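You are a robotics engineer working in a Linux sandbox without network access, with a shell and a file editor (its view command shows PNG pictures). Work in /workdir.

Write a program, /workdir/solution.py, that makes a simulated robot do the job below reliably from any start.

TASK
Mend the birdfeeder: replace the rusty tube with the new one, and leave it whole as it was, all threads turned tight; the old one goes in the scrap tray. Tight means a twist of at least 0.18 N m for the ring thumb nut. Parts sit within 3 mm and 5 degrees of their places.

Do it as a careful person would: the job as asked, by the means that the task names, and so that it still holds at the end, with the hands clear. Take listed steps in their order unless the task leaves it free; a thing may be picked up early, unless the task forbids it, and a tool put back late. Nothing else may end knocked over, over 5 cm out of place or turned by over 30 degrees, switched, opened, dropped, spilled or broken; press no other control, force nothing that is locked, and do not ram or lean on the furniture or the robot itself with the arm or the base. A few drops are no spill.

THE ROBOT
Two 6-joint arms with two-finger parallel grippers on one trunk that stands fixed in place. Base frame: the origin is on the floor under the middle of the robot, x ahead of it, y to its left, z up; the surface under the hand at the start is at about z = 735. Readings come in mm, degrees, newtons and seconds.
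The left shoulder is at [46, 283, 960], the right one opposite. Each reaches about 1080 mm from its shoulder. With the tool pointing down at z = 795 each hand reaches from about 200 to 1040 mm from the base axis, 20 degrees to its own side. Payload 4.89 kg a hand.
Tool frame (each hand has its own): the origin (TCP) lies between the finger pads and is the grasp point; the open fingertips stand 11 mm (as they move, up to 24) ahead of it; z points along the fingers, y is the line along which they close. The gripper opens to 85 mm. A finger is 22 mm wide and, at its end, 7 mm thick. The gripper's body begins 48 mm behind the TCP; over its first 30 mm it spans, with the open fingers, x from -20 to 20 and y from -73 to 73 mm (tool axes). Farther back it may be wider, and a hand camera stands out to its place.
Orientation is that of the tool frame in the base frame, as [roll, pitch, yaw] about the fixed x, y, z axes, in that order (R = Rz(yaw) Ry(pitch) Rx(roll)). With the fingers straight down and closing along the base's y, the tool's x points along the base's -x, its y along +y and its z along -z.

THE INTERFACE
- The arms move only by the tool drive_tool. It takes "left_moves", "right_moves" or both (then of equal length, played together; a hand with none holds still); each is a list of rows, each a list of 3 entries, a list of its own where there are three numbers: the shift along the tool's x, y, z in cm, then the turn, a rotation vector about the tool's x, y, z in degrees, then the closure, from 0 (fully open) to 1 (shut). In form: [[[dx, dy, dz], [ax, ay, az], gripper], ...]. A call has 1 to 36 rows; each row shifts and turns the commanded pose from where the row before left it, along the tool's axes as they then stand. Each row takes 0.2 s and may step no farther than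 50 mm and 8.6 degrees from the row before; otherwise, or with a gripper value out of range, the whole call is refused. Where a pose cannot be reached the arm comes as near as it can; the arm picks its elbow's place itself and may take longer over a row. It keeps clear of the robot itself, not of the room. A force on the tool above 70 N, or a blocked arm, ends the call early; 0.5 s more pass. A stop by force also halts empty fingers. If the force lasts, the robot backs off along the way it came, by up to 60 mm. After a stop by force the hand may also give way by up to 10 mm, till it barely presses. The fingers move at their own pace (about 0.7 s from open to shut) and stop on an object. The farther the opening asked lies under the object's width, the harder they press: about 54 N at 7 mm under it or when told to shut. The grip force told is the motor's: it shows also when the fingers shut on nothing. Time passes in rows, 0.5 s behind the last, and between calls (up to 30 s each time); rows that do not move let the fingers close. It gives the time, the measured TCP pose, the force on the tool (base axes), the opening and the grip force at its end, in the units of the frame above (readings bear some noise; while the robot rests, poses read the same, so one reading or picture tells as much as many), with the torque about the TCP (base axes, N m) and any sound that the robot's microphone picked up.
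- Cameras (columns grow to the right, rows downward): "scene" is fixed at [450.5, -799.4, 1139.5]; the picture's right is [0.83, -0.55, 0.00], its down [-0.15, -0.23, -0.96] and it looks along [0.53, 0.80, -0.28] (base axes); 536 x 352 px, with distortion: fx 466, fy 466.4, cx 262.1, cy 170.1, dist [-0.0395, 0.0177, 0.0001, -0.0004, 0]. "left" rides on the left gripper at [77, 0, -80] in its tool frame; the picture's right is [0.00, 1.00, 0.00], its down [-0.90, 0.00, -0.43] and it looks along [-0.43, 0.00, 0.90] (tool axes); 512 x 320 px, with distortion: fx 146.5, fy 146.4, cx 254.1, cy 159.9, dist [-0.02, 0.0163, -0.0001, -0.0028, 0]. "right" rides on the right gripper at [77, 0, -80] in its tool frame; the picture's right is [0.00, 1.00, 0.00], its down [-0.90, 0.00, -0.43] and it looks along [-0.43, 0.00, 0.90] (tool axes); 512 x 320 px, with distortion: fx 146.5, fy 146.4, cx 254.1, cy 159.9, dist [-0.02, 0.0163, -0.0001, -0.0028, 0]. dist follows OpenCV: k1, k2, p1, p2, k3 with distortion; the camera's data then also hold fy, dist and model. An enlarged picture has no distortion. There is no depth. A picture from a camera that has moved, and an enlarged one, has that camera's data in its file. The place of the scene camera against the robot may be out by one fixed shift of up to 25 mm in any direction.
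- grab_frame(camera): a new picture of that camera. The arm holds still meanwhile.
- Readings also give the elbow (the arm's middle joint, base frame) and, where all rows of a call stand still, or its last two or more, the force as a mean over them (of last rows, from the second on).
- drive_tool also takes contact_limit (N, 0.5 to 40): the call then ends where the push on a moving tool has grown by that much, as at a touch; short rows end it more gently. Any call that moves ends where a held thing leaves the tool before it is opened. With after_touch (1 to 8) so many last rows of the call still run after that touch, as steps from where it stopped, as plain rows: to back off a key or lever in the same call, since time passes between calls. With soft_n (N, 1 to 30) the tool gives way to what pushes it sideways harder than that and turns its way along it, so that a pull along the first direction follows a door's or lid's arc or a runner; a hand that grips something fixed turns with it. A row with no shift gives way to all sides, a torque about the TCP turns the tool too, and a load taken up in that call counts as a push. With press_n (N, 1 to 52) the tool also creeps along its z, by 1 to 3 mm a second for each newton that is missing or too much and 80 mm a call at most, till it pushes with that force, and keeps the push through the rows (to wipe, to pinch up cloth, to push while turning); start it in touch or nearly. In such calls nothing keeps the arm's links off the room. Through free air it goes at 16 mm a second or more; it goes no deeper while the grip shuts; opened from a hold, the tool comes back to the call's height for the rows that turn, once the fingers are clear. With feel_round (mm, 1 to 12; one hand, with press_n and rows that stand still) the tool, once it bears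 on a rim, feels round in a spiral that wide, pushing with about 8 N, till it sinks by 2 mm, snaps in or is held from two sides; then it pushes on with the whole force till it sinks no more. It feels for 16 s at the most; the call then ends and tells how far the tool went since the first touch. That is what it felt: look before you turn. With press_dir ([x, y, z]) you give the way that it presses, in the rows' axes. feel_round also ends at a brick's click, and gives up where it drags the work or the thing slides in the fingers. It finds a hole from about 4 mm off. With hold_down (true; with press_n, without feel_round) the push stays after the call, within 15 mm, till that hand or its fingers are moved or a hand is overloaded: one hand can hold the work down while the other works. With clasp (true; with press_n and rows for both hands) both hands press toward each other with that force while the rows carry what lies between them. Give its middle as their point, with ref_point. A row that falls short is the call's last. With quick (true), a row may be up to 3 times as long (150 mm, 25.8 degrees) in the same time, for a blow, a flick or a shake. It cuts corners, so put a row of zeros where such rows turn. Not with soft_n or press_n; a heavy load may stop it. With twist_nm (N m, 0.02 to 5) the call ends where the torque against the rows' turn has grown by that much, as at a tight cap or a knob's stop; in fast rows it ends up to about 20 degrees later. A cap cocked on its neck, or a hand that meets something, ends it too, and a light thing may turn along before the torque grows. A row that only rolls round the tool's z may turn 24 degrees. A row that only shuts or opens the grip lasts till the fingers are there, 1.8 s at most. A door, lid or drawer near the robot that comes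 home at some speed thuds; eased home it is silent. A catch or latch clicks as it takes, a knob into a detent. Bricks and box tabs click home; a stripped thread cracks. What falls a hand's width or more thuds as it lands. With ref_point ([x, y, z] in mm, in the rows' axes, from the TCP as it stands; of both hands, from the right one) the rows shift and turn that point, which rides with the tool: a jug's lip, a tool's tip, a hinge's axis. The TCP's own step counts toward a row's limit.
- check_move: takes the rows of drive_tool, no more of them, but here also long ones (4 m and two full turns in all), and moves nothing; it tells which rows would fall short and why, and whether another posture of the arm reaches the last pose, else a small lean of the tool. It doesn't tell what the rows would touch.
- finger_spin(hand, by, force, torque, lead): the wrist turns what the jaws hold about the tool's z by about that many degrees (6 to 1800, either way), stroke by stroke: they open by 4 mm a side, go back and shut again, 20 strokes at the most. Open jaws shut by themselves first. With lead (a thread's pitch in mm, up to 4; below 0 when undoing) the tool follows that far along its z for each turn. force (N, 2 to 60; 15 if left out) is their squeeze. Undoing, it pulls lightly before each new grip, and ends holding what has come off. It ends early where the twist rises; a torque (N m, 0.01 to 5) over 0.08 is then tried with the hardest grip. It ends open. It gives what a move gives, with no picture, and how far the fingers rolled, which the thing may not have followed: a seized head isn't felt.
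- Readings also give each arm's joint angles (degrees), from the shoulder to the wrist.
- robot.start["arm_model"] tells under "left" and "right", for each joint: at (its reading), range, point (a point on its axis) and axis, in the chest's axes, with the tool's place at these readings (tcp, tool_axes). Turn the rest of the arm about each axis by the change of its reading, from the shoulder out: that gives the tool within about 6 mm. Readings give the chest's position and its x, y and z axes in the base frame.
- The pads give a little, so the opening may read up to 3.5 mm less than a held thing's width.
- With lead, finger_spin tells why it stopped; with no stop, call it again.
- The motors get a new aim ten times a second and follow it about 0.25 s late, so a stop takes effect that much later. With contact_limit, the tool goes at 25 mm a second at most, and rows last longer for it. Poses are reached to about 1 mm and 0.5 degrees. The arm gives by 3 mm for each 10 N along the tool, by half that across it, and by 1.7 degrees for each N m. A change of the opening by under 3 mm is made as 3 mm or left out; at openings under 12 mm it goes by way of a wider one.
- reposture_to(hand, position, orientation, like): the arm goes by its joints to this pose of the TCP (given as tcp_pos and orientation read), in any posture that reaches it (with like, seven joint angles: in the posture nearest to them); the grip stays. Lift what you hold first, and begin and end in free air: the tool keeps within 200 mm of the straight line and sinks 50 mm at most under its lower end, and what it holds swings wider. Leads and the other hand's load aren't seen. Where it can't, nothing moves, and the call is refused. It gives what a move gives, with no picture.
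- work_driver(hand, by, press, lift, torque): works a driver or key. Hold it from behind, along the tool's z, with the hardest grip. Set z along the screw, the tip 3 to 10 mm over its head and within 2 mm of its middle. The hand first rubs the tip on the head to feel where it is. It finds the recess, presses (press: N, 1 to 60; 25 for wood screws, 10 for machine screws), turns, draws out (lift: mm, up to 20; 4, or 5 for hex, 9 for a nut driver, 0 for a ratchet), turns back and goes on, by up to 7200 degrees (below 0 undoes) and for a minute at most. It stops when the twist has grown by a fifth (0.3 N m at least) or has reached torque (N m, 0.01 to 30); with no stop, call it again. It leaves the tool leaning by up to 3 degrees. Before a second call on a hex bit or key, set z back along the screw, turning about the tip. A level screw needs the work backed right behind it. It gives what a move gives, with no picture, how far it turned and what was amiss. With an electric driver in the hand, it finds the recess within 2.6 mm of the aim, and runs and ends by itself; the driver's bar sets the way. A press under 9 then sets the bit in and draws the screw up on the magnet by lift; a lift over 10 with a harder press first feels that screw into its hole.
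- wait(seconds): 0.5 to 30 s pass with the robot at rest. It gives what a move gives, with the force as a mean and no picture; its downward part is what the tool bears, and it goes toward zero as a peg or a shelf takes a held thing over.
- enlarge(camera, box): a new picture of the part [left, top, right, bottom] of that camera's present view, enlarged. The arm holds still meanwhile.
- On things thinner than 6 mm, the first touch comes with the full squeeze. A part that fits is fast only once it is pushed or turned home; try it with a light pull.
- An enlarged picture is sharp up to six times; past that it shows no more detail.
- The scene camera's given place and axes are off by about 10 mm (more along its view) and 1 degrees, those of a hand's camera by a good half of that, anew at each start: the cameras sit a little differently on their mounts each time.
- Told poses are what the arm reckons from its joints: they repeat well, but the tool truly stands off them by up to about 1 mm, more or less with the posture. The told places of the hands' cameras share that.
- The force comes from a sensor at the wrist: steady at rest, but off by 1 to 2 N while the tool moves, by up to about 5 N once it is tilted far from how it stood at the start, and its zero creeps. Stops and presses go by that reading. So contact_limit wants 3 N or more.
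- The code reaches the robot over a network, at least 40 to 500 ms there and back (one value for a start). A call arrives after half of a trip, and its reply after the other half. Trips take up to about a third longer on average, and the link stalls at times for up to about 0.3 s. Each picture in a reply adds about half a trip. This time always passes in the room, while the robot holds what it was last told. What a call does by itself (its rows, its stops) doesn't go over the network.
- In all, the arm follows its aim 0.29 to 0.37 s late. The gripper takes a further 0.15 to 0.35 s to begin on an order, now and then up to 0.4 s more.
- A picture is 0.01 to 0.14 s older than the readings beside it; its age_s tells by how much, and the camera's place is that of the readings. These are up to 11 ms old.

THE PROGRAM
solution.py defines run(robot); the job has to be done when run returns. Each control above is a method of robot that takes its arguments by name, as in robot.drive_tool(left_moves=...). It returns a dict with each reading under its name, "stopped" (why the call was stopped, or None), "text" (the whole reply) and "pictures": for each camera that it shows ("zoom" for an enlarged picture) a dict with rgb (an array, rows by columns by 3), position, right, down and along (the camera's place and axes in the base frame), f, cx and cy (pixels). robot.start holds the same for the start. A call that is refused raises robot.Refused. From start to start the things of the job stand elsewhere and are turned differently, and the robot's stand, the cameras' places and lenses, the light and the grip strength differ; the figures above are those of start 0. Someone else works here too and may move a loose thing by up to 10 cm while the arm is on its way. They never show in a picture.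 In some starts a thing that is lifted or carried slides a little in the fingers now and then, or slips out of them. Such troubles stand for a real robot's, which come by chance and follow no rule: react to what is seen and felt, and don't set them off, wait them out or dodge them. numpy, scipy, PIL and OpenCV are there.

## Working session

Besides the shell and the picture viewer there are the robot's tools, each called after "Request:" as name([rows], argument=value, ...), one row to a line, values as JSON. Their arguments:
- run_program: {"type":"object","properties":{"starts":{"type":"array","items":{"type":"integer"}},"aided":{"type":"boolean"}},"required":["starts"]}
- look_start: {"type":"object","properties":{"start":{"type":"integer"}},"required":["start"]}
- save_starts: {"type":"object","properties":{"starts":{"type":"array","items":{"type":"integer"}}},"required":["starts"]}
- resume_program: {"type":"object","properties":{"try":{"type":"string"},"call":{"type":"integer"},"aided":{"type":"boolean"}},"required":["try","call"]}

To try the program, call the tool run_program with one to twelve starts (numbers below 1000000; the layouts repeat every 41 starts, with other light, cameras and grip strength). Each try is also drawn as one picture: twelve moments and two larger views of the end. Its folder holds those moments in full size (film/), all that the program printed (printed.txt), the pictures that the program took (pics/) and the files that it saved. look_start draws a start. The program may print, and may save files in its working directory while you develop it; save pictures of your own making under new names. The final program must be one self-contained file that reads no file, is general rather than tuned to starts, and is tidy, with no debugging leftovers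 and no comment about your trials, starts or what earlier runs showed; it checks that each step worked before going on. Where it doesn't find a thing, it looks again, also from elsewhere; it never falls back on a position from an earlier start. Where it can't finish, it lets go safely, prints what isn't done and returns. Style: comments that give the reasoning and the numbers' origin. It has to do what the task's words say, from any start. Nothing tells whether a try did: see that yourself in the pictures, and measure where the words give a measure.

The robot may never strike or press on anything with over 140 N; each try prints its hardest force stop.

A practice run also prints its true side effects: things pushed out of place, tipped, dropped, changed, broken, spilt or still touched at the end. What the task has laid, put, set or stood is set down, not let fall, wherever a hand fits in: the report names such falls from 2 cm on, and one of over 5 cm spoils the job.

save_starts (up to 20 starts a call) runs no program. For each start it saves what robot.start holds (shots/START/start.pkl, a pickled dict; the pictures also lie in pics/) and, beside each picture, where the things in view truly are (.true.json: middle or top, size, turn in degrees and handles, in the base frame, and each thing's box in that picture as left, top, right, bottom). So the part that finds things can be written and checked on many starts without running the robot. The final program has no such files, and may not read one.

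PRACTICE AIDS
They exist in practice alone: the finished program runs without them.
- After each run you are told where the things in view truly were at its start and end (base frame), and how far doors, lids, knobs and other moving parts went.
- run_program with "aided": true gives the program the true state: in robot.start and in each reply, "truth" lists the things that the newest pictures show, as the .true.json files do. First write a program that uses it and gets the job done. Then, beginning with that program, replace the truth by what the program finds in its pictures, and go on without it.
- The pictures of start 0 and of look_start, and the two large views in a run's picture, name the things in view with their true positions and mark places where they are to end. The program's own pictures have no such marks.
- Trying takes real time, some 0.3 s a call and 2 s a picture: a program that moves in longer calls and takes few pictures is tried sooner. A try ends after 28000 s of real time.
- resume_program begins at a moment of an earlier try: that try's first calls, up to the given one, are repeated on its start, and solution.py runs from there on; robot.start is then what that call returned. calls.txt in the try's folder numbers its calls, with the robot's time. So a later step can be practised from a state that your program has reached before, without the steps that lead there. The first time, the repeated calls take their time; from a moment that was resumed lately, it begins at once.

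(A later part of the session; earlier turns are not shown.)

View /workdir/v/m0.png

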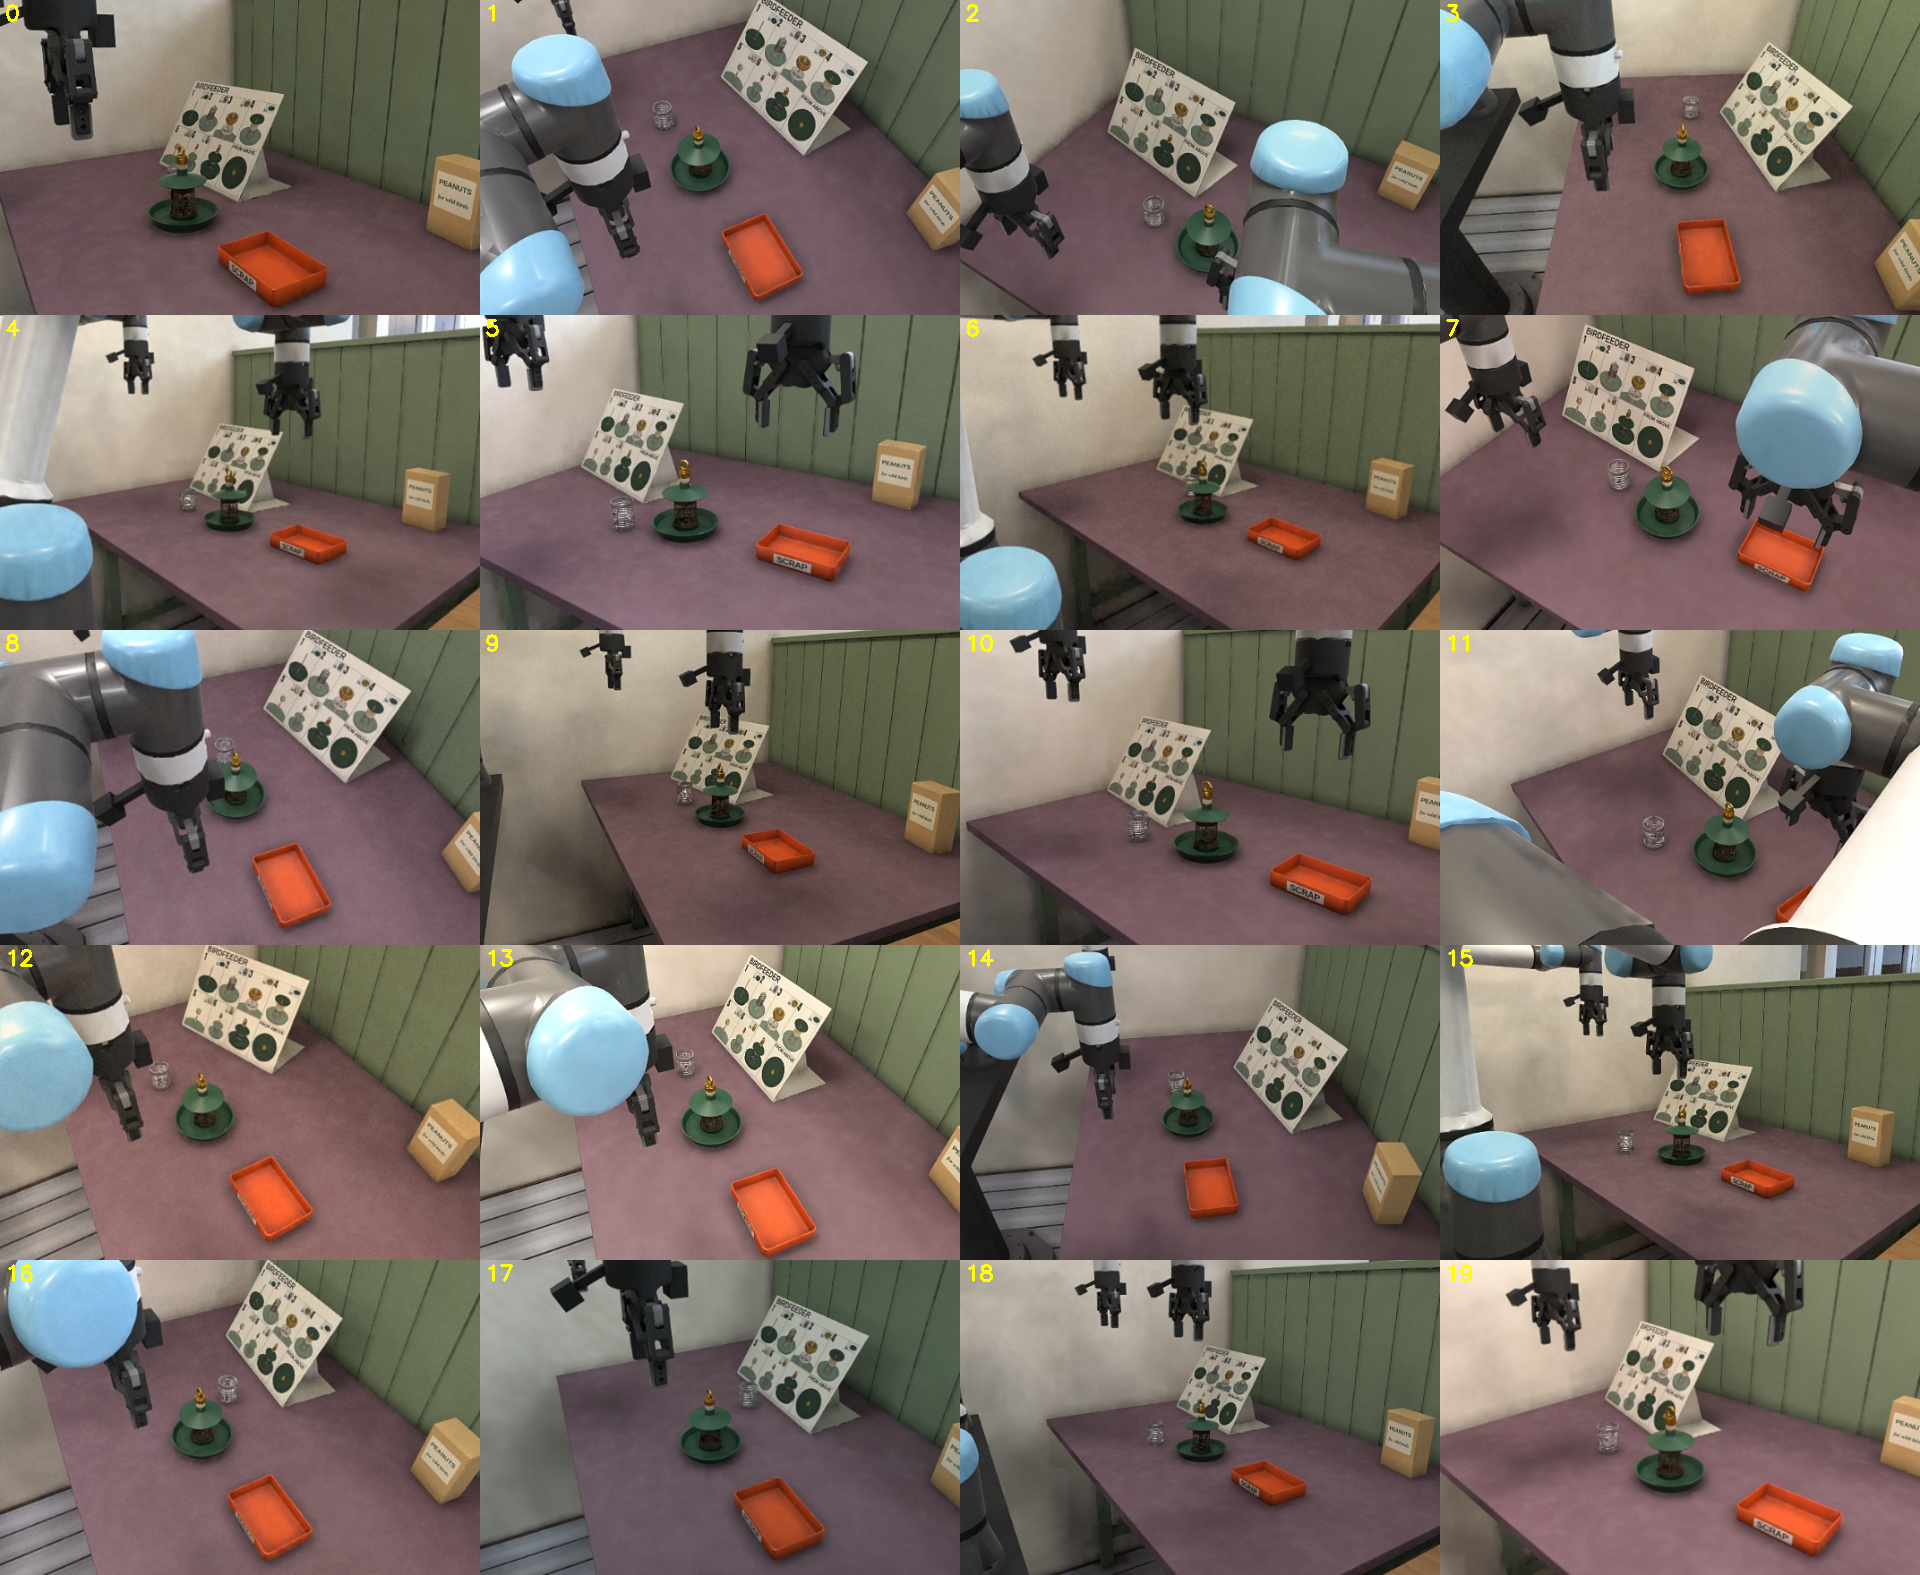

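```bash
cd /workdir; cat > lib0.py <<'E'
import numpy as np, cv2, math, pickle
from scipy.spatial.transform import Rotation as Rot
def rpy(o): return Rot.from_euler('xyz',o,degrees=True).as_matrix()
DOWN=np.diag([-1.,1,-1])
def Rz(a): return Rot.from_euler('z',a,degrees=True).as_matrix()
def Ry(a): return Rot.from_euler('y',a,degrees=True).as_matrix()
def Rx(a): return Rot.from_euler('x',a,degrees=True).as_matrix()
def project(c,P):
    P=np.atleast_2d(P)-np.array(c['position'])
    x=P@np.array(c['right']);y=P@np.array(c['down']);z=P@np.array(c['along'])
    x=x/z;y=y/z
    if c.get('dist') is not None:
        k1,k2,p1,p2,k3=c['dist'];r2=x*x+y*y;g=1+k1*r2+k2*r2*r2+k3*r2**3
        x,y=x*g+2*p1*x*y+p2*(r2+2*x*x),y*g+p1*(r2+2*y*y)+2*p2*x*y
    return np.stack([c['f']*x+c['cx'],c.get('fy',c['f'])*y+c['cy']],-1)
class Bot:
    def __init__(s,robot):
        s.r=robot;s.last=robot.start
        s.g={h:(0.0 if s.last[h+'_width']>83 else 1.0) for h in('left','right')}
    def pose(s,h): return np.array(s.last[h+'_tcp_pos']),rpy(s.last[h+'_orientation'])
    def rows(s,h,p,R,g,step=40,astep=8):
        p0,R0=s.pose(h)
        rv=Rot.from_matrix(R0.T@R).as_rotvec(degrees=True)
        n=max(1,int(math.ceil(max(np.linalg.norm(p-p0)/step,np.linalg.norm(rv)/astep))))
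        out=[];Rc=R0
        for i in range(n):
            out.append([list(map(float,Rc.T@(p-p0)/n/10)),list(map(float,rv/n)),float(g)])
            Rc=Rc@Rot.from_rotvec(rv/n,degrees=True).as_matrix()
        return out
    def move(s,h,p=None,R=None,g=None,step=40,astep=8,**k):
        p0,R0=s.pose(h)
        p=p0 if p is None else np.array(p,float);R=R0 if R is None else R
        if g is not None: s.g[h]=g
        rows=s.rows(h,p,R,s.g[h],step,astep)
        for i in range(0,len(rows),36):
            s.last=s.r.drive_tool(**{h+'_moves':rows[i:i+36]},**k)
            if s.last['stopped']: break
        p1,R1=s.pose(h)
        print(h,'to',np.round(p,1),'err',np.round(p1-p,1),'ang',np.round(Rot.from_matrix(R.T@R1).as_rotvec(degrees=True),1),'F',s.last[h+'_wrist_force'],'M',s.last[h+'_moment'],'w',s.last[h+'_width'],s.last['stopped'],'t',s.last['time_s'])
        return s.last
    def zoom(s,cam,P,rad,name=None):
        c=s.r.grab_frame(camera=cam)['pictures'][cam]
        u=project(c,P)[0];d=np.dot(np.array(P)-c['position'],c['along']);r=rad*c['f']/d
        H,W=c['rgb'].shape[:2]
        box=[max(0,u[0]-r*1.6),max(0,u[1]-r),min(W,u[0]+r*1.6),min(H,u[1]+r)]
        z=s.r.enlarge(camera=cam,box=[int(b) for b in box])
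        print(z['text'])
        z=z['pictures']['zoom']
        if name: cv2.imwrite(name+'.png',z['rgb'][...,::-1])
        return z
E
cat lib0.py > solution.py; cat >> solution.py <<'E'
def run(robot):
    b=Bot(robot)
    T={t['name']:t for t in robot.start['truth']} if isinstance(robot.start['truth'],list) else robot.start['truth']
    print(robot.start['truth'])
    F=np.array([750,100,735.])
    b.zoom('scene',F+[0,0,90],110,'z_scene')
    L=F+[228,273,133]
    b.zoom('scene',L,170,'z_leaf')
    # left camera looks at leaflet
    b.move('left',[800,370,1080],Ry(-40)@DOWN)
    print(b.last['text'], b.last['pictures'].keys())
    b.move('left',[850,370,1080],Ry(-10)@DOWN)
    b.zoom('left',L,170,'z_leaf2')
    b.zoom('left',L+[30,100,60],70,'z_leaf3')
    b.zoom('left',L+[30,-100,60],70,'z_leaf4')
    b.zoom('left',L+[-30,100,-60],70,'z_leaf5')
    b.zoom('left',L+[-30,-100,-60],70,'z_leaf6')
    b.move('left',[600,400,1080],DOWN)
    b.move('right',[620,-100,1000],DOWN)
    b.move('right',F+[-100,-40,100],Rz(20)@Ry(-30)@DOWN)
    b.zoom('right',F+[0,0,90],110,'z_f1')
    b.zoom('right',F+[0,0,140],50,'z_f2')
    b.zoom('right',F+[0,0,40],50,'z_f3')
E
```

```text
(no output)
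```

Request:
run_program(starts=[3], aided=true)

```text
start 3: the program ran to its end; ended at 15 s after 25 calls; force stops 0; side effects: none; picture: runs/004_start3/film.png
truly, at the start (base frame, mm): new tube middle [818.0, 398.0, 771.0], turned -45.0 degrees; feeder roof middle [750.0, 100.0, 844.0], turned -90.0 degrees; spacer bead middle [750.0, 100.0, 866.0], turned -90.0 degrees; ring thumb nut middle [750.0, 100.0, 893.0], turned -90.0 degrees; rusty tube middle [750.0, 100.0, 782.0], turned -90.0 degrees; scrap top [775.0, -190.0, 739.0], turned -90.0 degrees; scrap tray middle [775.0, -190.0, 752.0], turned -90.0 degrees
truly, at the end (base frame, mm): new tube middle [818.0, 398.0, 771.0], turned -45.0 degrees; brass collar middle [750.0, 100.0, 820.0], turned -90.0 degrees; feeder roof middle [750.0, 100.0, 844.0], turned -90.0 degrees; spacer bead middle [750.0, 100.0, 866.0], turned -90.0 degrees; ring thumb nut middle [750.0, 100.0, 893.0], turned -90.0 degrees; rusty tube middle [750.0, 100.0, 782.0], turned -90.0 degrees; scrap top [775.0, -190.0, 739.0], turned -90.0 degrees; birdfeeder dish middle [750.0, 100.0, 809.0], turned -90.0 degrees; scrap tray middle [775.0, -190.0, 752.0], turned -90.0 degrees; leaflet middle [1068.0, 224.0, 868.0], turned -80.0 degrees
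 'centre': [750.0, 100.0, 866.0], 'size': [21.0, 22.0, 14.0], 'yaw': -90.0, 'tilt': 0, 'foot_top_z': [859.0, 873.0]}, {'name': 'ring thumb nut', 'centre': [750.0, 100.0, 893.0], 'size': [29.0, 26.0, 40.0], 'yaw': -90.0, 'tilt': 0, 'foot_top_z': [873.0, 913.0]}, {'name': 'rusty tube', 'centre': [750.0, 100.0, 782.0], 'size': [54.0, 54.0, 72.0], 'yaw': -90.0, 'tilt': 0, 'foot_top_z': [746.0, 818.0]}, {'name': 'scrap', 'top': [775.0, -190.0, 739.0], 'size': [164.0, 114.0], 'yaw': -90.0}, {'name': 'scrap tray', 'centre': [775.0, -190.0, 752.0], 'size': [170.0, 120.0, 35.0], 'yaw': -90.0, 'tilt': 0, 'foot_top_z': [735.0, 770.0]}]
3.90 times; it has an f, cx and cy of its own
3.03 times; it has an f, cx and cy of its own
left to [ 800.  370. 1080.] err [-0.3 -0.9  0.1] ang [0.  0.2 0. ] F [-1.2, -0.5, 1.1] M [0.03, -0.04, 0.04] w 85.3 None t 3.0
time_s: 3.0
left_tcp_pos: [799.7, 369.1, 1080.1]
left_orientation: [-180.0, 39.8, 180.0]
left_wrist_force: [-1.2, -0.5, 1.1]
left_moment: [0.03, -0.04, 0.04]
left_width: 85.3
left_gripper_force: 0.0
left_joint angles: [-8.2, 18.7, 0.0, 95.4, 153.6, 84.7, -6.3]
left_elbow: [196.1, 433.0, 1362.0]
right_tcp_pos: [584.5, -212.7, 1075.4]
right_orientation: [180.0, 0.0, 180.0]
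right_wrist_force: [0.1, 0.2, -0.1]
right_moment: [-0.02, 0.01, 0.0]
right_width: 85.3
right_gripper_force: 0.1
right_joint angles: [7.8, 8.3, 0.0, 91.0, 99.3, 90.0, 7.8]
right_elbow: [119.1, -405.1, 1381.0]
left joints allow a turn about the tool's z of: [160.0, -180.0]
chest position: [-0.0, -0.0, 959.9]
chest axes: [[1.0, 0.0, 0.0], [0.0, 1.0, 0.0], [0.0, 0.0, 1.0]] dict_keys([])
left to [ 850.  370. 1080.] err [ 0.2  0.  -0.1] ang [-0.1 -0.2 -0. ] F [-0.2, -0.1, -0.3] M [0.01, -0.06, 0.03] w 85.3 None t 4.6
2.24 times; it has an f, cx and cy of its own
4.95 times; it has an f, cx and cy of its own
4.97 times; it has an f, cx and cy of its own
5.96 times; it has an f, cx and cy of its own
5.91 times; it has an f, cx and cy of its own
left to [ 600.  400. 1080.] err [-0.6  0.5  0.1] ang [ 0.4 -0.3  0. ] F [-0.5, -0.2, -0.3] M [0.02, -0.07, -0.01] w 85.3 None t 8.3
right to [ 620. -100. 1000.] err [-0.1 -0.9 -0.4] ang [-0. -0.  0.] F [-0.5, -0.1, 0.7] M [0.03, -0.08, 0.0] w 85.3 None t 10.8
right to [650.  60. 835.] err [ 0.1  0.5 -0.6] ang [ 0.   0.1 -0. ] F [-0.7, 2.1, 2.0] M [-0.32, 0.02, -0.12] w 85.3 None t 13.7
1.96 times; it has an f, cx and cy of its own
3.71 times; it has an f, cx and cy of its own
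4.89 times; it has an f, cx and cy of its own
```

```bash
cd /workdir/runs/004_start3; ls -R . | head -70; cat calls.txt; cat pics/*zoom*.json | head -c 1000
```

```text
.:
calls.txt
film
film.png
pics
printed.txt
solution.py
z_f1.png
z_f2.png
z_f3.png
z_leaf.png
z_leaf2.png
z_leaf3.png
z_leaf4.png
z_leaf5.png
z_leaf6.png
z_scene.png

./film:
00_0s.png
01_0s.png
02_0s.png
03_0s.png
04_0s.png
05_0s.png
06_5s.png
07_5s.png
08_11s.png
09_11s.png
10_15s.png
11_15s.png

./pics:
000_left.json
000_left.png
000_right.json
000_right.png
000_scene.json
000_scene.png
001_scene.json
001_scene.png
002_zoom.json
002_zoom.png
003_scene.json
003_scene.png
004_zoom.json
004_zoom.png
007_left.json
007_left.png
008_zoom.json
008_zoom.png
009_left.json
009_left.png
010_zoom.json
010_zoom.png
011_left.json
011_left.png
012_zoom.json
012_zoom.png
014_left.json
014_left.png
015_zoom.json
015_zoom.png
016_left.json
016_left.png
017_zoom.json
017_zoom.png
022_right.json
022_right.png
023_zoom.json
1 0.1 s grab_frame
2 0.2 s enlarge
3 0.4 s grab_frame
4 0.6 s enlarge
5 3.0 s drive_tool
6 4.6 s drive_tool
7 4.7 s grab_frame
8 4.8 s enlarge
9 5.0 s grab_frame
10 5.2 s enlarge
11 5.3 s grab_frame
12 5.5 s enlarge
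13 5.6 s grab_frame
14 5.8 s enlarge
15 6.0 s grab_frame
16 6.1 s enlarge
17 8.3 s drive_tool
18 10.8 s drive_tool
19 13.7 s drive_tool
20 13.8 s grab_frame
21 13.9 s enlarge
22 14.1 s grab_frame
23 14.3 s enlarge
24 14.4 s grab_frame
25 14.6 s enlarge
{"position": [662.1, -591.1, 1414.9], "right": [0.9934, -0.1148, 0.0], "down": [-0.0762, -0.6593, -0.748], "along": [0.0859, 0.743, -0.6637], "f": 1388.4, "cx": 258.5, "cy": 209.1, "age_s": 0.09}{"position": [662.1, -591.1, 1414.9], "right": [0.9934, -0.1148, 0.0], "down": [-0.0762, -0.6593, -0.748], "along": [0.0859, 0.743, -0.6637], "f": 1077.0, "cx": 70.2, "cy": 421.8, "age_s": 0.078}{"position": [760.7, 370.1, 1145.5], "right": [-0.0032, 1.0, 0.0006], "down": [0.8117, 0.0022, 0.5841], "along": [0.5841, 0.0023, -0.8117], "f": 328.4, "cx": 253.3, "cy": 147.3, "age_s": 0.076}{"position": [760.7, 370.2, 1145.3], "right": [-0.0033, 1.0, 0.0004], "down": [0.8114, 0.0024, 0.5844], "along": [0.5844, 0.0022, -0.8114], "f": 725.3, "cx": 25.7, "cy": -5.7, "age_s": 0.074}{"position": [760.7, 370.3, 1145.2], "right": [-0.0035, 1.0, 0.0003], "down": [0.8113, 0.0027, 0.5846], "along": [0.5846, 0.0023, -0.8113], "f": 727.8, "cx": 482.1, "cy": -5.3, "age_s": 0.095}{"position": [760.7, 370.3, 1145.2
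```

View /workdir/runs/004_start3/film.png

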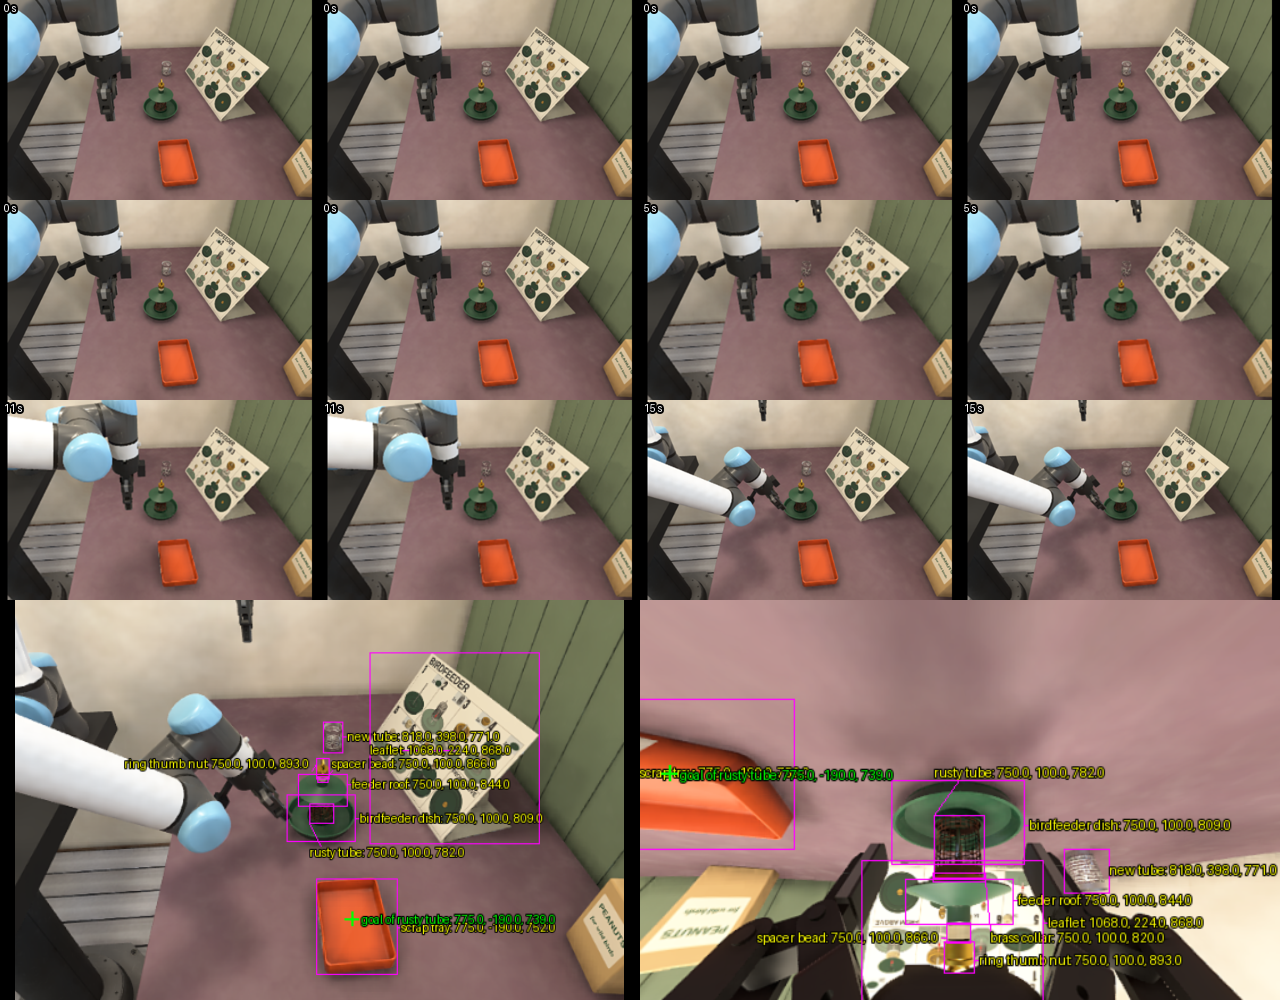

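```bash
cd /workdir; cat > mos.py <<'E'
import sys,cv2,numpy as np
# usage: mos.py out cols scale rot files...
out,cols,sc,rot=sys.argv[1],int(sys.argv[2]),float(sys.argv[3]),int(sys.argv[4])
fs=sys.argv[5:]
ims=[]
for f in fs:
    im=cv2.imread(f)
    if im is None: continue
    if rot: im=im[::-1,::-1]
    im=cv2.resize(im,None,fx=sc,fy=sc,interpolation=cv2.INTER_CUBIC)
    cv2.putText(im,'/'.join(f.split('/')[-1:])[:-4],(3,14),0,0.5,(0,255,255),1)
    ims.append(im)
H=max(i.shape[0] for i in ims);W=max(i.shape[1] for i in ims)
rows=(len(ims)+cols-1)//cols
M=np.zeros((rows*H,cols*W,3),np.uint8)
for k,i in enumerate(ims):
    M[k//cols*H:k//cols*H+i.shape[0],k%cols*W:k%cols*W+i.shape[1]]=i
cv2.imwrite(out,M);print(M.shape,[i.shape for i in ims][:3])
E
R=runs/004_start3; python3 mos.py v/a.png 2 1.6 1 $R/z_f1.png $R/z_f2.png $R/z_f3.png $R/z_leaf2.png;python3 mos.py v/b.png 2 1.6 0 $R/z_scene.png $R/z_leaf.png
```

```text
(1024, 1638, 3) [(512, 819, 3), (512, 819, 3), (512, 819, 3)]
(562, 1716, 3) [(562, 858, 3), (562, 858, 3)]
```

View /workdir/v/a.png

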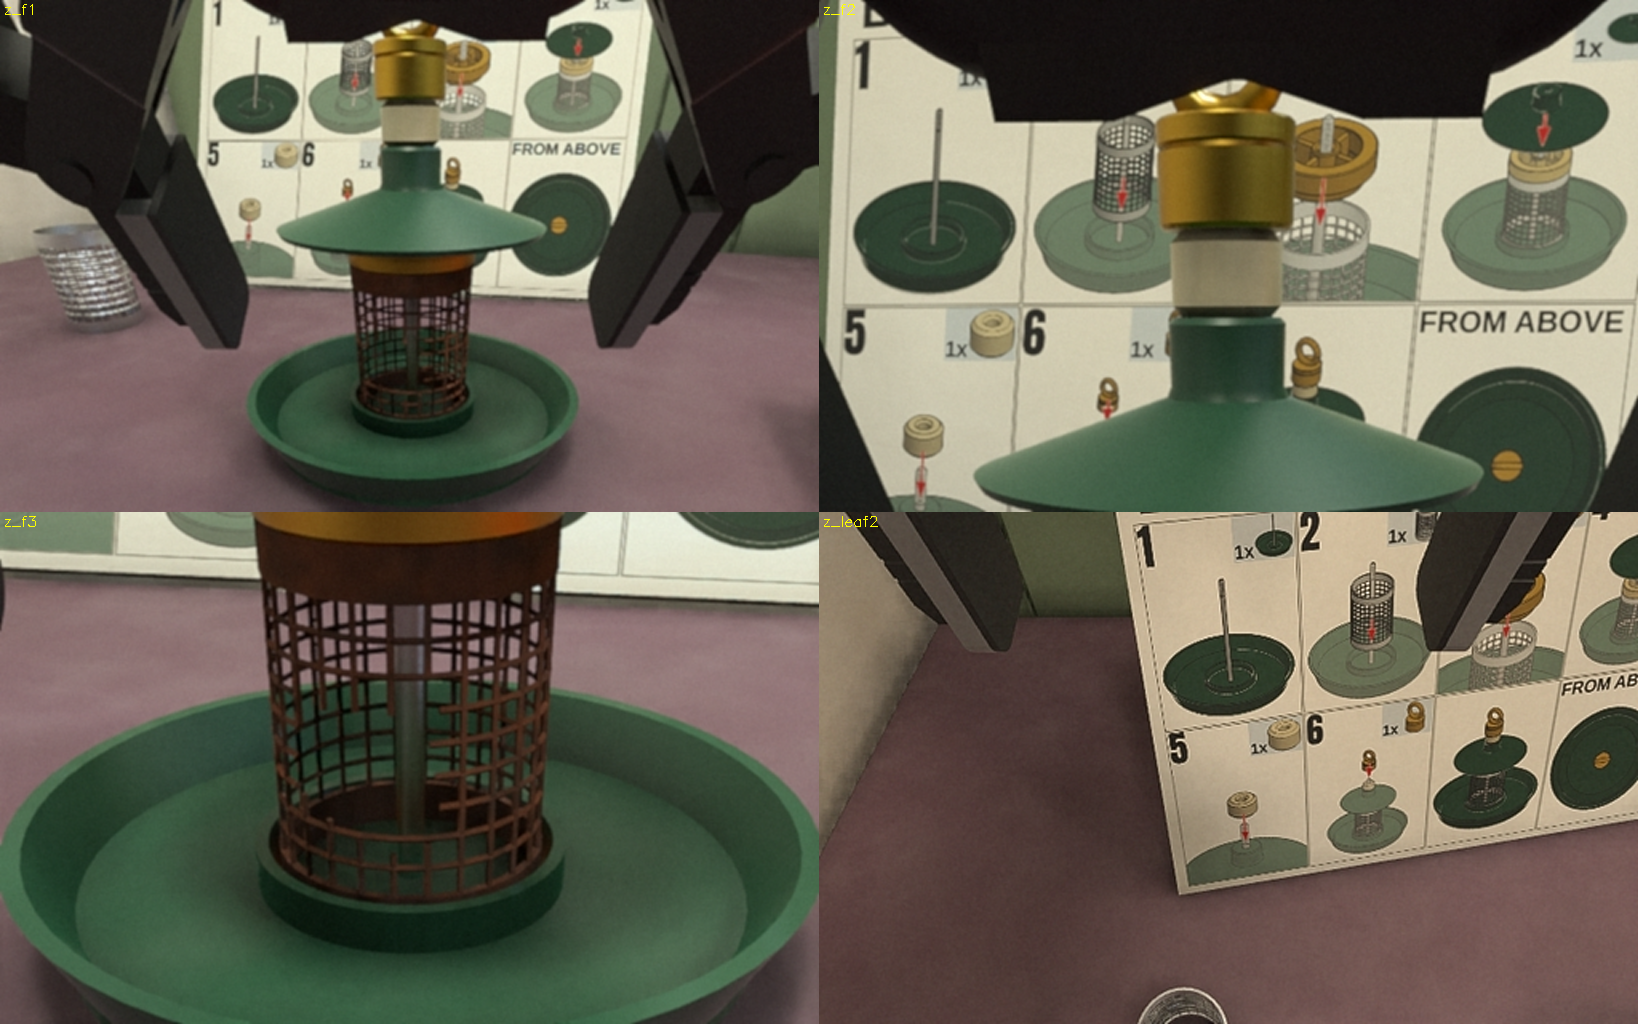

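View /workdir/v/b.png

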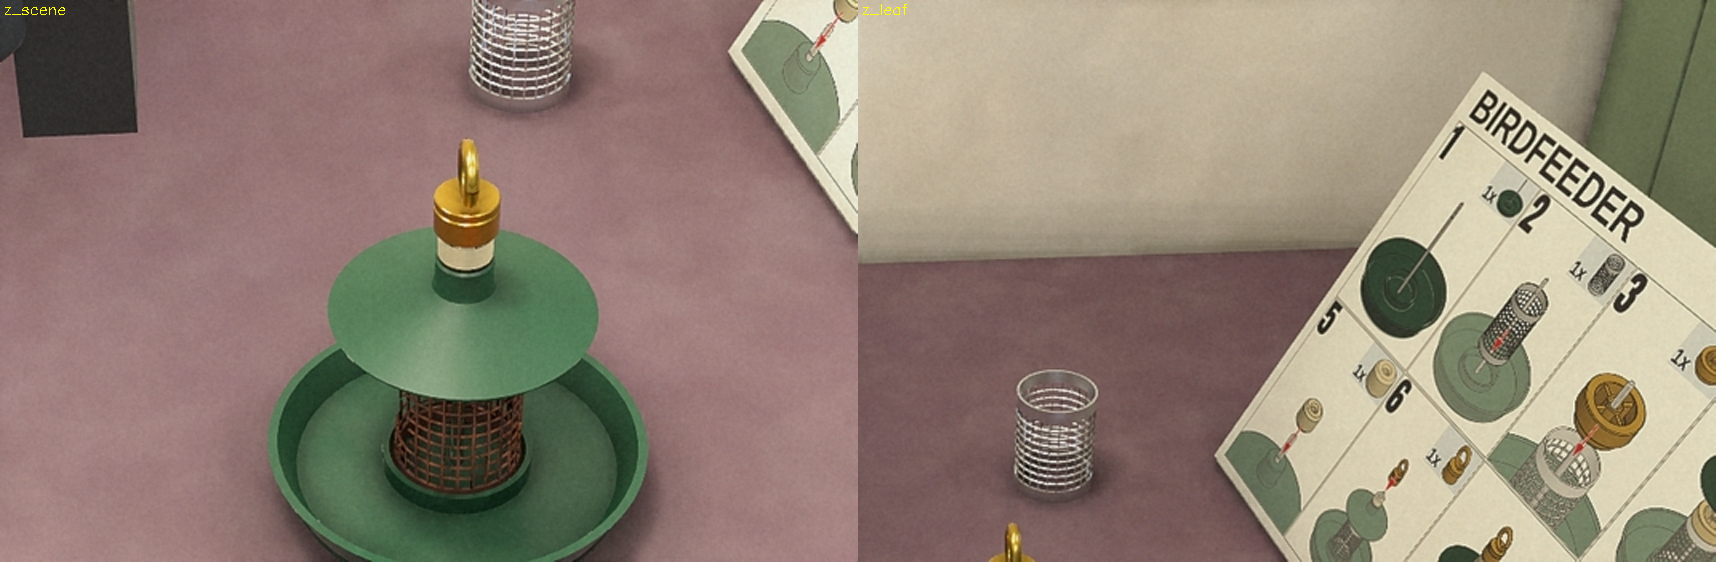

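```bash
cd /workdir; cat >> lib0.py <<'E'
def truth(rep,name):
    for t in rep.get('truth') or []:
        if t['name']==name: return t
def short(rep,h):
    print('   ',[l for l in rep['text'].split('\n') if not any(k in l for k in('joint','elbow','chest','left_' if h=='right' else 'right_'))])
E
cat lib0.py > solution.py; cat >> solution.py <<'E'
def run(robot):
    b=Bot(robot)
    F=np.array(truth(robot.start,'feeder roof')['centre']);F[2]=735
    b.move('left',F+[-110,170,250],Rz(-60)@Ry(-30)@DOWN)
    b.move('left',F+[-60,110,150],Rz(-60)@Ry(-30)@DOWN)
    b.zoom('left',F+[0,0,130],60,'a0')
    b.move('right',F+[0,0,260],DOWN)
    b.zoom('right',F+[0,0,130],70,'a1')
    b.move('right',F+[0,0,163],DOWN,g=0.4)
    b.zoom('right',F+[0,0,150],40,'a2')
    b.move('right',F+[0,0,163],DOWN,g=1)
    short(b.last,'right')
    b.zoom('left',F+[0,0,130],60,'a3')
    b.zoom('right',F+[0,0,150],40,'a4')
    for i in range(6):
        b.last=robot.drive_tool(right_moves=[[[0,0,0],[0,0,-3],1]])
        short(b.last,'right')
    r=robot.grab_frame(camera='left');print(r['truth'])
    b.last=robot.finger_spin(hand='right',by=-720,force=30,lead=-1.0,torque=0.6)
    print(b.last['text'])
    b.zoom('left',F+[0,0,130],60,'a5')
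    r=robot.grab_frame(camera='left');print(r['truth'])
E
```

```text
(no output)
```

Request:
run_program(starts=[3], aided=true)

```text
start 3: the program ran to its end; ended at 86 s after 26 calls; force stops 0; side effects: none; picture: runs/005_start3/film.png
truly, at the start (base frame, mm): new tube middle [818.0, 398.0, 771.0], turned -45.0 degrees; feeder roof middle [750.0, 100.0, 844.0], turned -90.0 degrees; spacer bead middle [750.0, 100.0, 866.0], turned -90.0 degrees; ring thumb nut middle [750.0, 100.0, 893.0], turned -90.0 degrees; rusty tube middle [750.0, 100.0, 782.0], turned -90.0 degrees; scrap top [775.0, -190.0, 739.0], turned -90.0 degrees; scrap tray middle [775.0, -190.0, 752.0], turned -90.0 degrees
truly, at the end (base frame, mm): new tube middle [818.0, 398.0, 771.0], turned -45.0 degrees; feeder roof middle [750.0, 100.0, 844.0], turned -90.0 degrees; spacer bead middle [750.0, 100.0, 866.0], turned -90.0 degrees; ring thumb nut middle [750.0, 100.0, 897.0], turned -72.0 degrees; rusty tube middle [750.0, 100.0, 782.0], turned -90.0 degrees; scrap top [775.0, -190.0, 739.0], turned -90.0 degrees; birdfeeder dish middle [750.0, 100.0, 809.0], turned -90.0 degrees; scrap tray middle [775.0, -190.0, 752.0], turned -90.0 degrees; leaflet middle [1068.0, 224.0, 868.0], turned -80.0 degrees
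name': 'birdfeeder dish', 'centre': [750.0, 100.0, 809.0], 'size': [158.0, 162.0, 148.0], 'yaw': -90.0, 'tilt': 0, 'foot_top_z': [735.0, 882.0]}, {'name': 'scrap tray', 'centre': [775.0, -190.0, 752.0], 'size': [170.0, 120.0, 35.0], 'yaw': -90.0, 'tilt': 0, 'foot_top_z': [735.0, 770.0]}, {'name': 'leaflet', 'centre': [1068.0, 224.0, 868.0], 'size': [420.0, 193.0, 265.0], 'yaw': -80.0, 'tilt': 0, 'foot_top_z': [735.0, 1000.0]}]
time_s: 85.1
left_tcp_pos: [690.9, 210.0, 885.3]
left_orientation: [179.8, 30.1, 119.9]
left_wrist_force: [-0.8, 1.5, -0.3]
left_mean force: [-0.62, 1.29, -0.47]
left_moment: [-0.22, -0.1, -0.01]
left_width: 85.3
left_gripper_force: 0.0
left_joint angles: [-2.9, 25.9, 0.0, 108.3, 149.1, 63.6, -59.4]
left_elbow: [245.9, 422.0, 1342.0]
right_tcp_pos: [749.9, 100.2, 904.0]
right_orientation: [179.7, 0.8, -161.8]
right_wrist_force: [-0.9, 0.3, 0.4]
right_mean force: [-0.79, 0.1, 0.39]
right_moment: [-0.04, -0.13, 0.0]
right_width: 39.1
right_gripper_force: 0.0
right_joint angles: [28.0, 57.9, 0.0, 38.1, 96.8, 89.9, 9.9]
right_elbow: [374.9, -243.9, 1185.9]
chest position: [-0.1, -0.0, 959.9]
chest axes: [[1.0, 0.0, 0.0], [0.0, 1.0, 0.0], [0.0, 0.0, 1.0]]
fingers rolled: -720.0
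strokes: 6
3.96 times; it has an f, cx and cy of its own
[{'name': 'new tube', 'centre': [818.0, 398.0, 771.0], 'size': [54.0, 54.0, 72.0], 'yaw': -45.0, 'tilt': 0, 'foot_top_z': [735.0, 807.0]}, {'name': 'feeder roof', 'centre': [750.0, 100.0, 844.0], 'size': [110.0, 110.0, 29.0], 'yaw': -90.0, 'tilt': 0, 'foot_top_z': [830.0, 859.0]}, {'name': 'spacer bead', 'centre': [750.0, 100.0, 866.0], 'size': [21.0, 22.0, 14.0], 'yaw': -90.0, 'tilt': 0, 'foot_top_z': [859.0, 873.0]}, {'name': 'ring thumb nut', 'centre': [750.0, 100.0, 897.0], 'size': [29.0, 26.0, 40.0], 'yaw': -72.0, 'tilt': 0, 'foot_top_z': [877.0, 917.0]}, {'name': 'rusty tube', 'centre': [750.0, 100.0, 782.0], 'size': [54.0, 54.0, 72.0], 'yaw': -90.0, 'tilt': 0, 'foot_top_z': [746.0, 818.0]}, {'name': 'scrap', 'top': [775.0, -190.0, 739.0], 'size': [164.0, 114.0], 'yaw': -90.0}, {'name': 'birdfeeder dish', 'centre': [750.0, 100.0, 809.0], 'size': [158.0, 162.0, 148.0], 'yaw': -90.0, 'tilt': 0, 'foot_top_z': [735.0, 882.0]}, {'name': 'scrap tray', 'centre': [775.0, -190.0, 752.0], 'size': [170.0, 120.0, 35.0], 'yaw': -90.0, 'tilt': 0, 'foot_top_z': [735.0, 770.0]}, {'name': 'leaflet', 'centre': [1068.0, 224.0, 868.0], 'size': [420.0, 193.0, 265.0], 'yaw': -80.0, 'tilt': 0, 'foot_top_z': [735.0, 1000.0]}]
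```

```bash
cd /workdir; R=runs/005_start3; cut -c1-420 $R/printed.txt | head -32; python3 mos.py v/a.png 3 1.25 1 $R/a?.png
```

```text
left to [640. 270. 985.] err [-0.1 -0.3  0. ] ang [0.1 0.2 0.1] F [-0.1, 1.0, -1.5] M [-0.23, -0.07, 0.0] w 85.3 None t 2.5
left to [690. 210. 885.] err [ 1.1 -0.3 -0.2] ang [-0.1 -0.   0.2] F [-1.0, 0.7, -0.9] M [-0.18, -0.14, 0.05] w 85.3 None t 4.1
3.94 times; it has an f, cx and cy of its own
right to [750. 100. 995.] err [-0.3  1.   0. ] ang [0.1 0.  0. ] F [0.0, -0.2, 0.7] M [0.03, 0.01, 0.01] w 85.3 None t 7.2
3.45 times; it has an f, cx and cy of its own
right to [750. 100. 898.] err [ 0.3 -0.7  0.4] ang [-0.   0.1  0. ] F [-0.4, -0.4, 0.9] M [0.06, -0.06, 0.01] w 51.3 None t 8.9
3.17 times; it has an f, cx and cy of its own
right to [750. 100. 898.] err [0.3 0.2 0.2] ang [-0. -0.  0.] F [-0.6, -1.3, 0.8] M [-0.01, -0.1, 0.0] w 26.5 None t 10.8
    ['time_s: 10.8', 'right_tcp_pos: [750.3, 100.2, 898.2]', 'right_orientation: [180.0, 0.0, 180.0]', 'right_wrist_force: [-0.6, -1.3, 0.8]', 'right_moment: [-0.01, -0.1, 0.0]', 'right_width: 26.5', 'right_gripper_force: 41.8']
3.96 times; it has an f, cx and cy of its own
3.17 times; it has an f, cx and cy of its own
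    ['time_s: 12.5', 'right_tcp_pos: [750.3, 100.2, 898.2]', 'right_orientation: [180.0, 0.0, -177.4]', 'right_wrist_force: [-0.3, -0.9, 0.5]', 'right_moment: [0.1, -0.04, -0.25]', 'right_width: 26.5', 'right_gripper_force: 42.1']
    ['time_s: 13.4', 'right_tcp_pos: [750.3, 100.3, 898.3]', 'right_orientation: [-180.0, 0.0, -174.5]', 'right_wrist_force: [-0.2, 0.0, 0.5]', 'right_moment: [0.02, -0.03, -0.24]', 'right_width: 26.5', 'right_gripper_force: 42.6']
    ['time_s: 14.4', 'right_tcp_pos: [750.3, 100.3, 898.3]', 'right_orientation: [180.0, 0.0, -171.6]', 'right_wrist_force: [-0.8, -0.1, 0.2]', 'right_moment: [0.05, -0.08, -0.21]', 'right_width: 26.5', 'right_gripper_force: 41.4']
    ['time_s: 15.4', 'right_tcp_pos: [750.3, 100.3, 898.3]', 'right_orientation: [180.0, 0.0, -168.1]', 'right_wrist_force: [-0.4, 0.5, 0.6]', 'right_moment: [-0.05, -0.04, -0.19]', 'right_width: 26.5', 'right_gripper_force: 41.9']
    ['time_s: 16.4', 'right_tcp_pos: [750.3, 100.3, 898.3]', 'right_orientation: [180.0, 0.0, -165.3]', 'right_wrist_force: [-0.5, 0.1, 0.9]', 'right_moment: [0.03, -0.06, -0.15]', 'right_width: 26.5', 'right_gripper_force: 41.7']
    ['time_s: 17.3', 'right_tcp_pos: [750.3, 100.3, 898.3]', 'right_orientation: [-180.0, 0.0, -162.4]', 'right_wrist_force: [-0.3, 0.9, 0.5]', 'right_moment: [-0.11, -0.04, -0.12]', 'right_width: 26.5', 'right_gripper_force: 41.7']
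[{'name': 'new tube', 'centre': [818.0, 398.0, 771.0], 'size': [54.0, 54.0, 72.0], 'yaw': -45.0, 'tilt': 0, 'foot_top_z': [735.0, 807.0]}, {'name': 'feeder roof', 'centre': [750.0, 100.0, 844.0], 'size': [110.0, 110.0, 29.0], 'yaw': -90.0, 'tilt': 0, 'foot_top_z': [830.0, 859.0]}, {'name': 'spacer bead', 'centre': [750.0, 100.0, 866.0], 'size': [21.0, 22.0, 14.0], 'yaw': -90.0, 'tilt': 0, 'foot_top_z': [859.0, 873.0]
time_s: 85.1
left_tcp_pos: [690.9, 210.0, 885.3]
left_orientation: [179.8, 30.1, 119.9]
left_wrist_force: [-0.8, 1.5, -0.3]
left_mean force: [-0.62, 1.29, -0.47]
left_moment: [-0.22, -0.1, -0.01]
left_width: 85.3
left_gripper_force: 0.0
left_joint angles: [-2.9, 25.9, 0.0, 108.3, 149.1, 63.6, -59.4]
left_elbow: [245.9, 422.0, 1342.0]
right_tcp_pos: [749.9, 100.2, 904.0]
right_orientation: [179.7, 0.8, -161.8]
right_wrist_force: [-0.9, 0.3, 0.4]
right_mean force: [-0.79, 0.1, 0.39]
(800, 1920, 3) [(400, 640, 3), (400, 640, 3), (400, 640, 3)]
```

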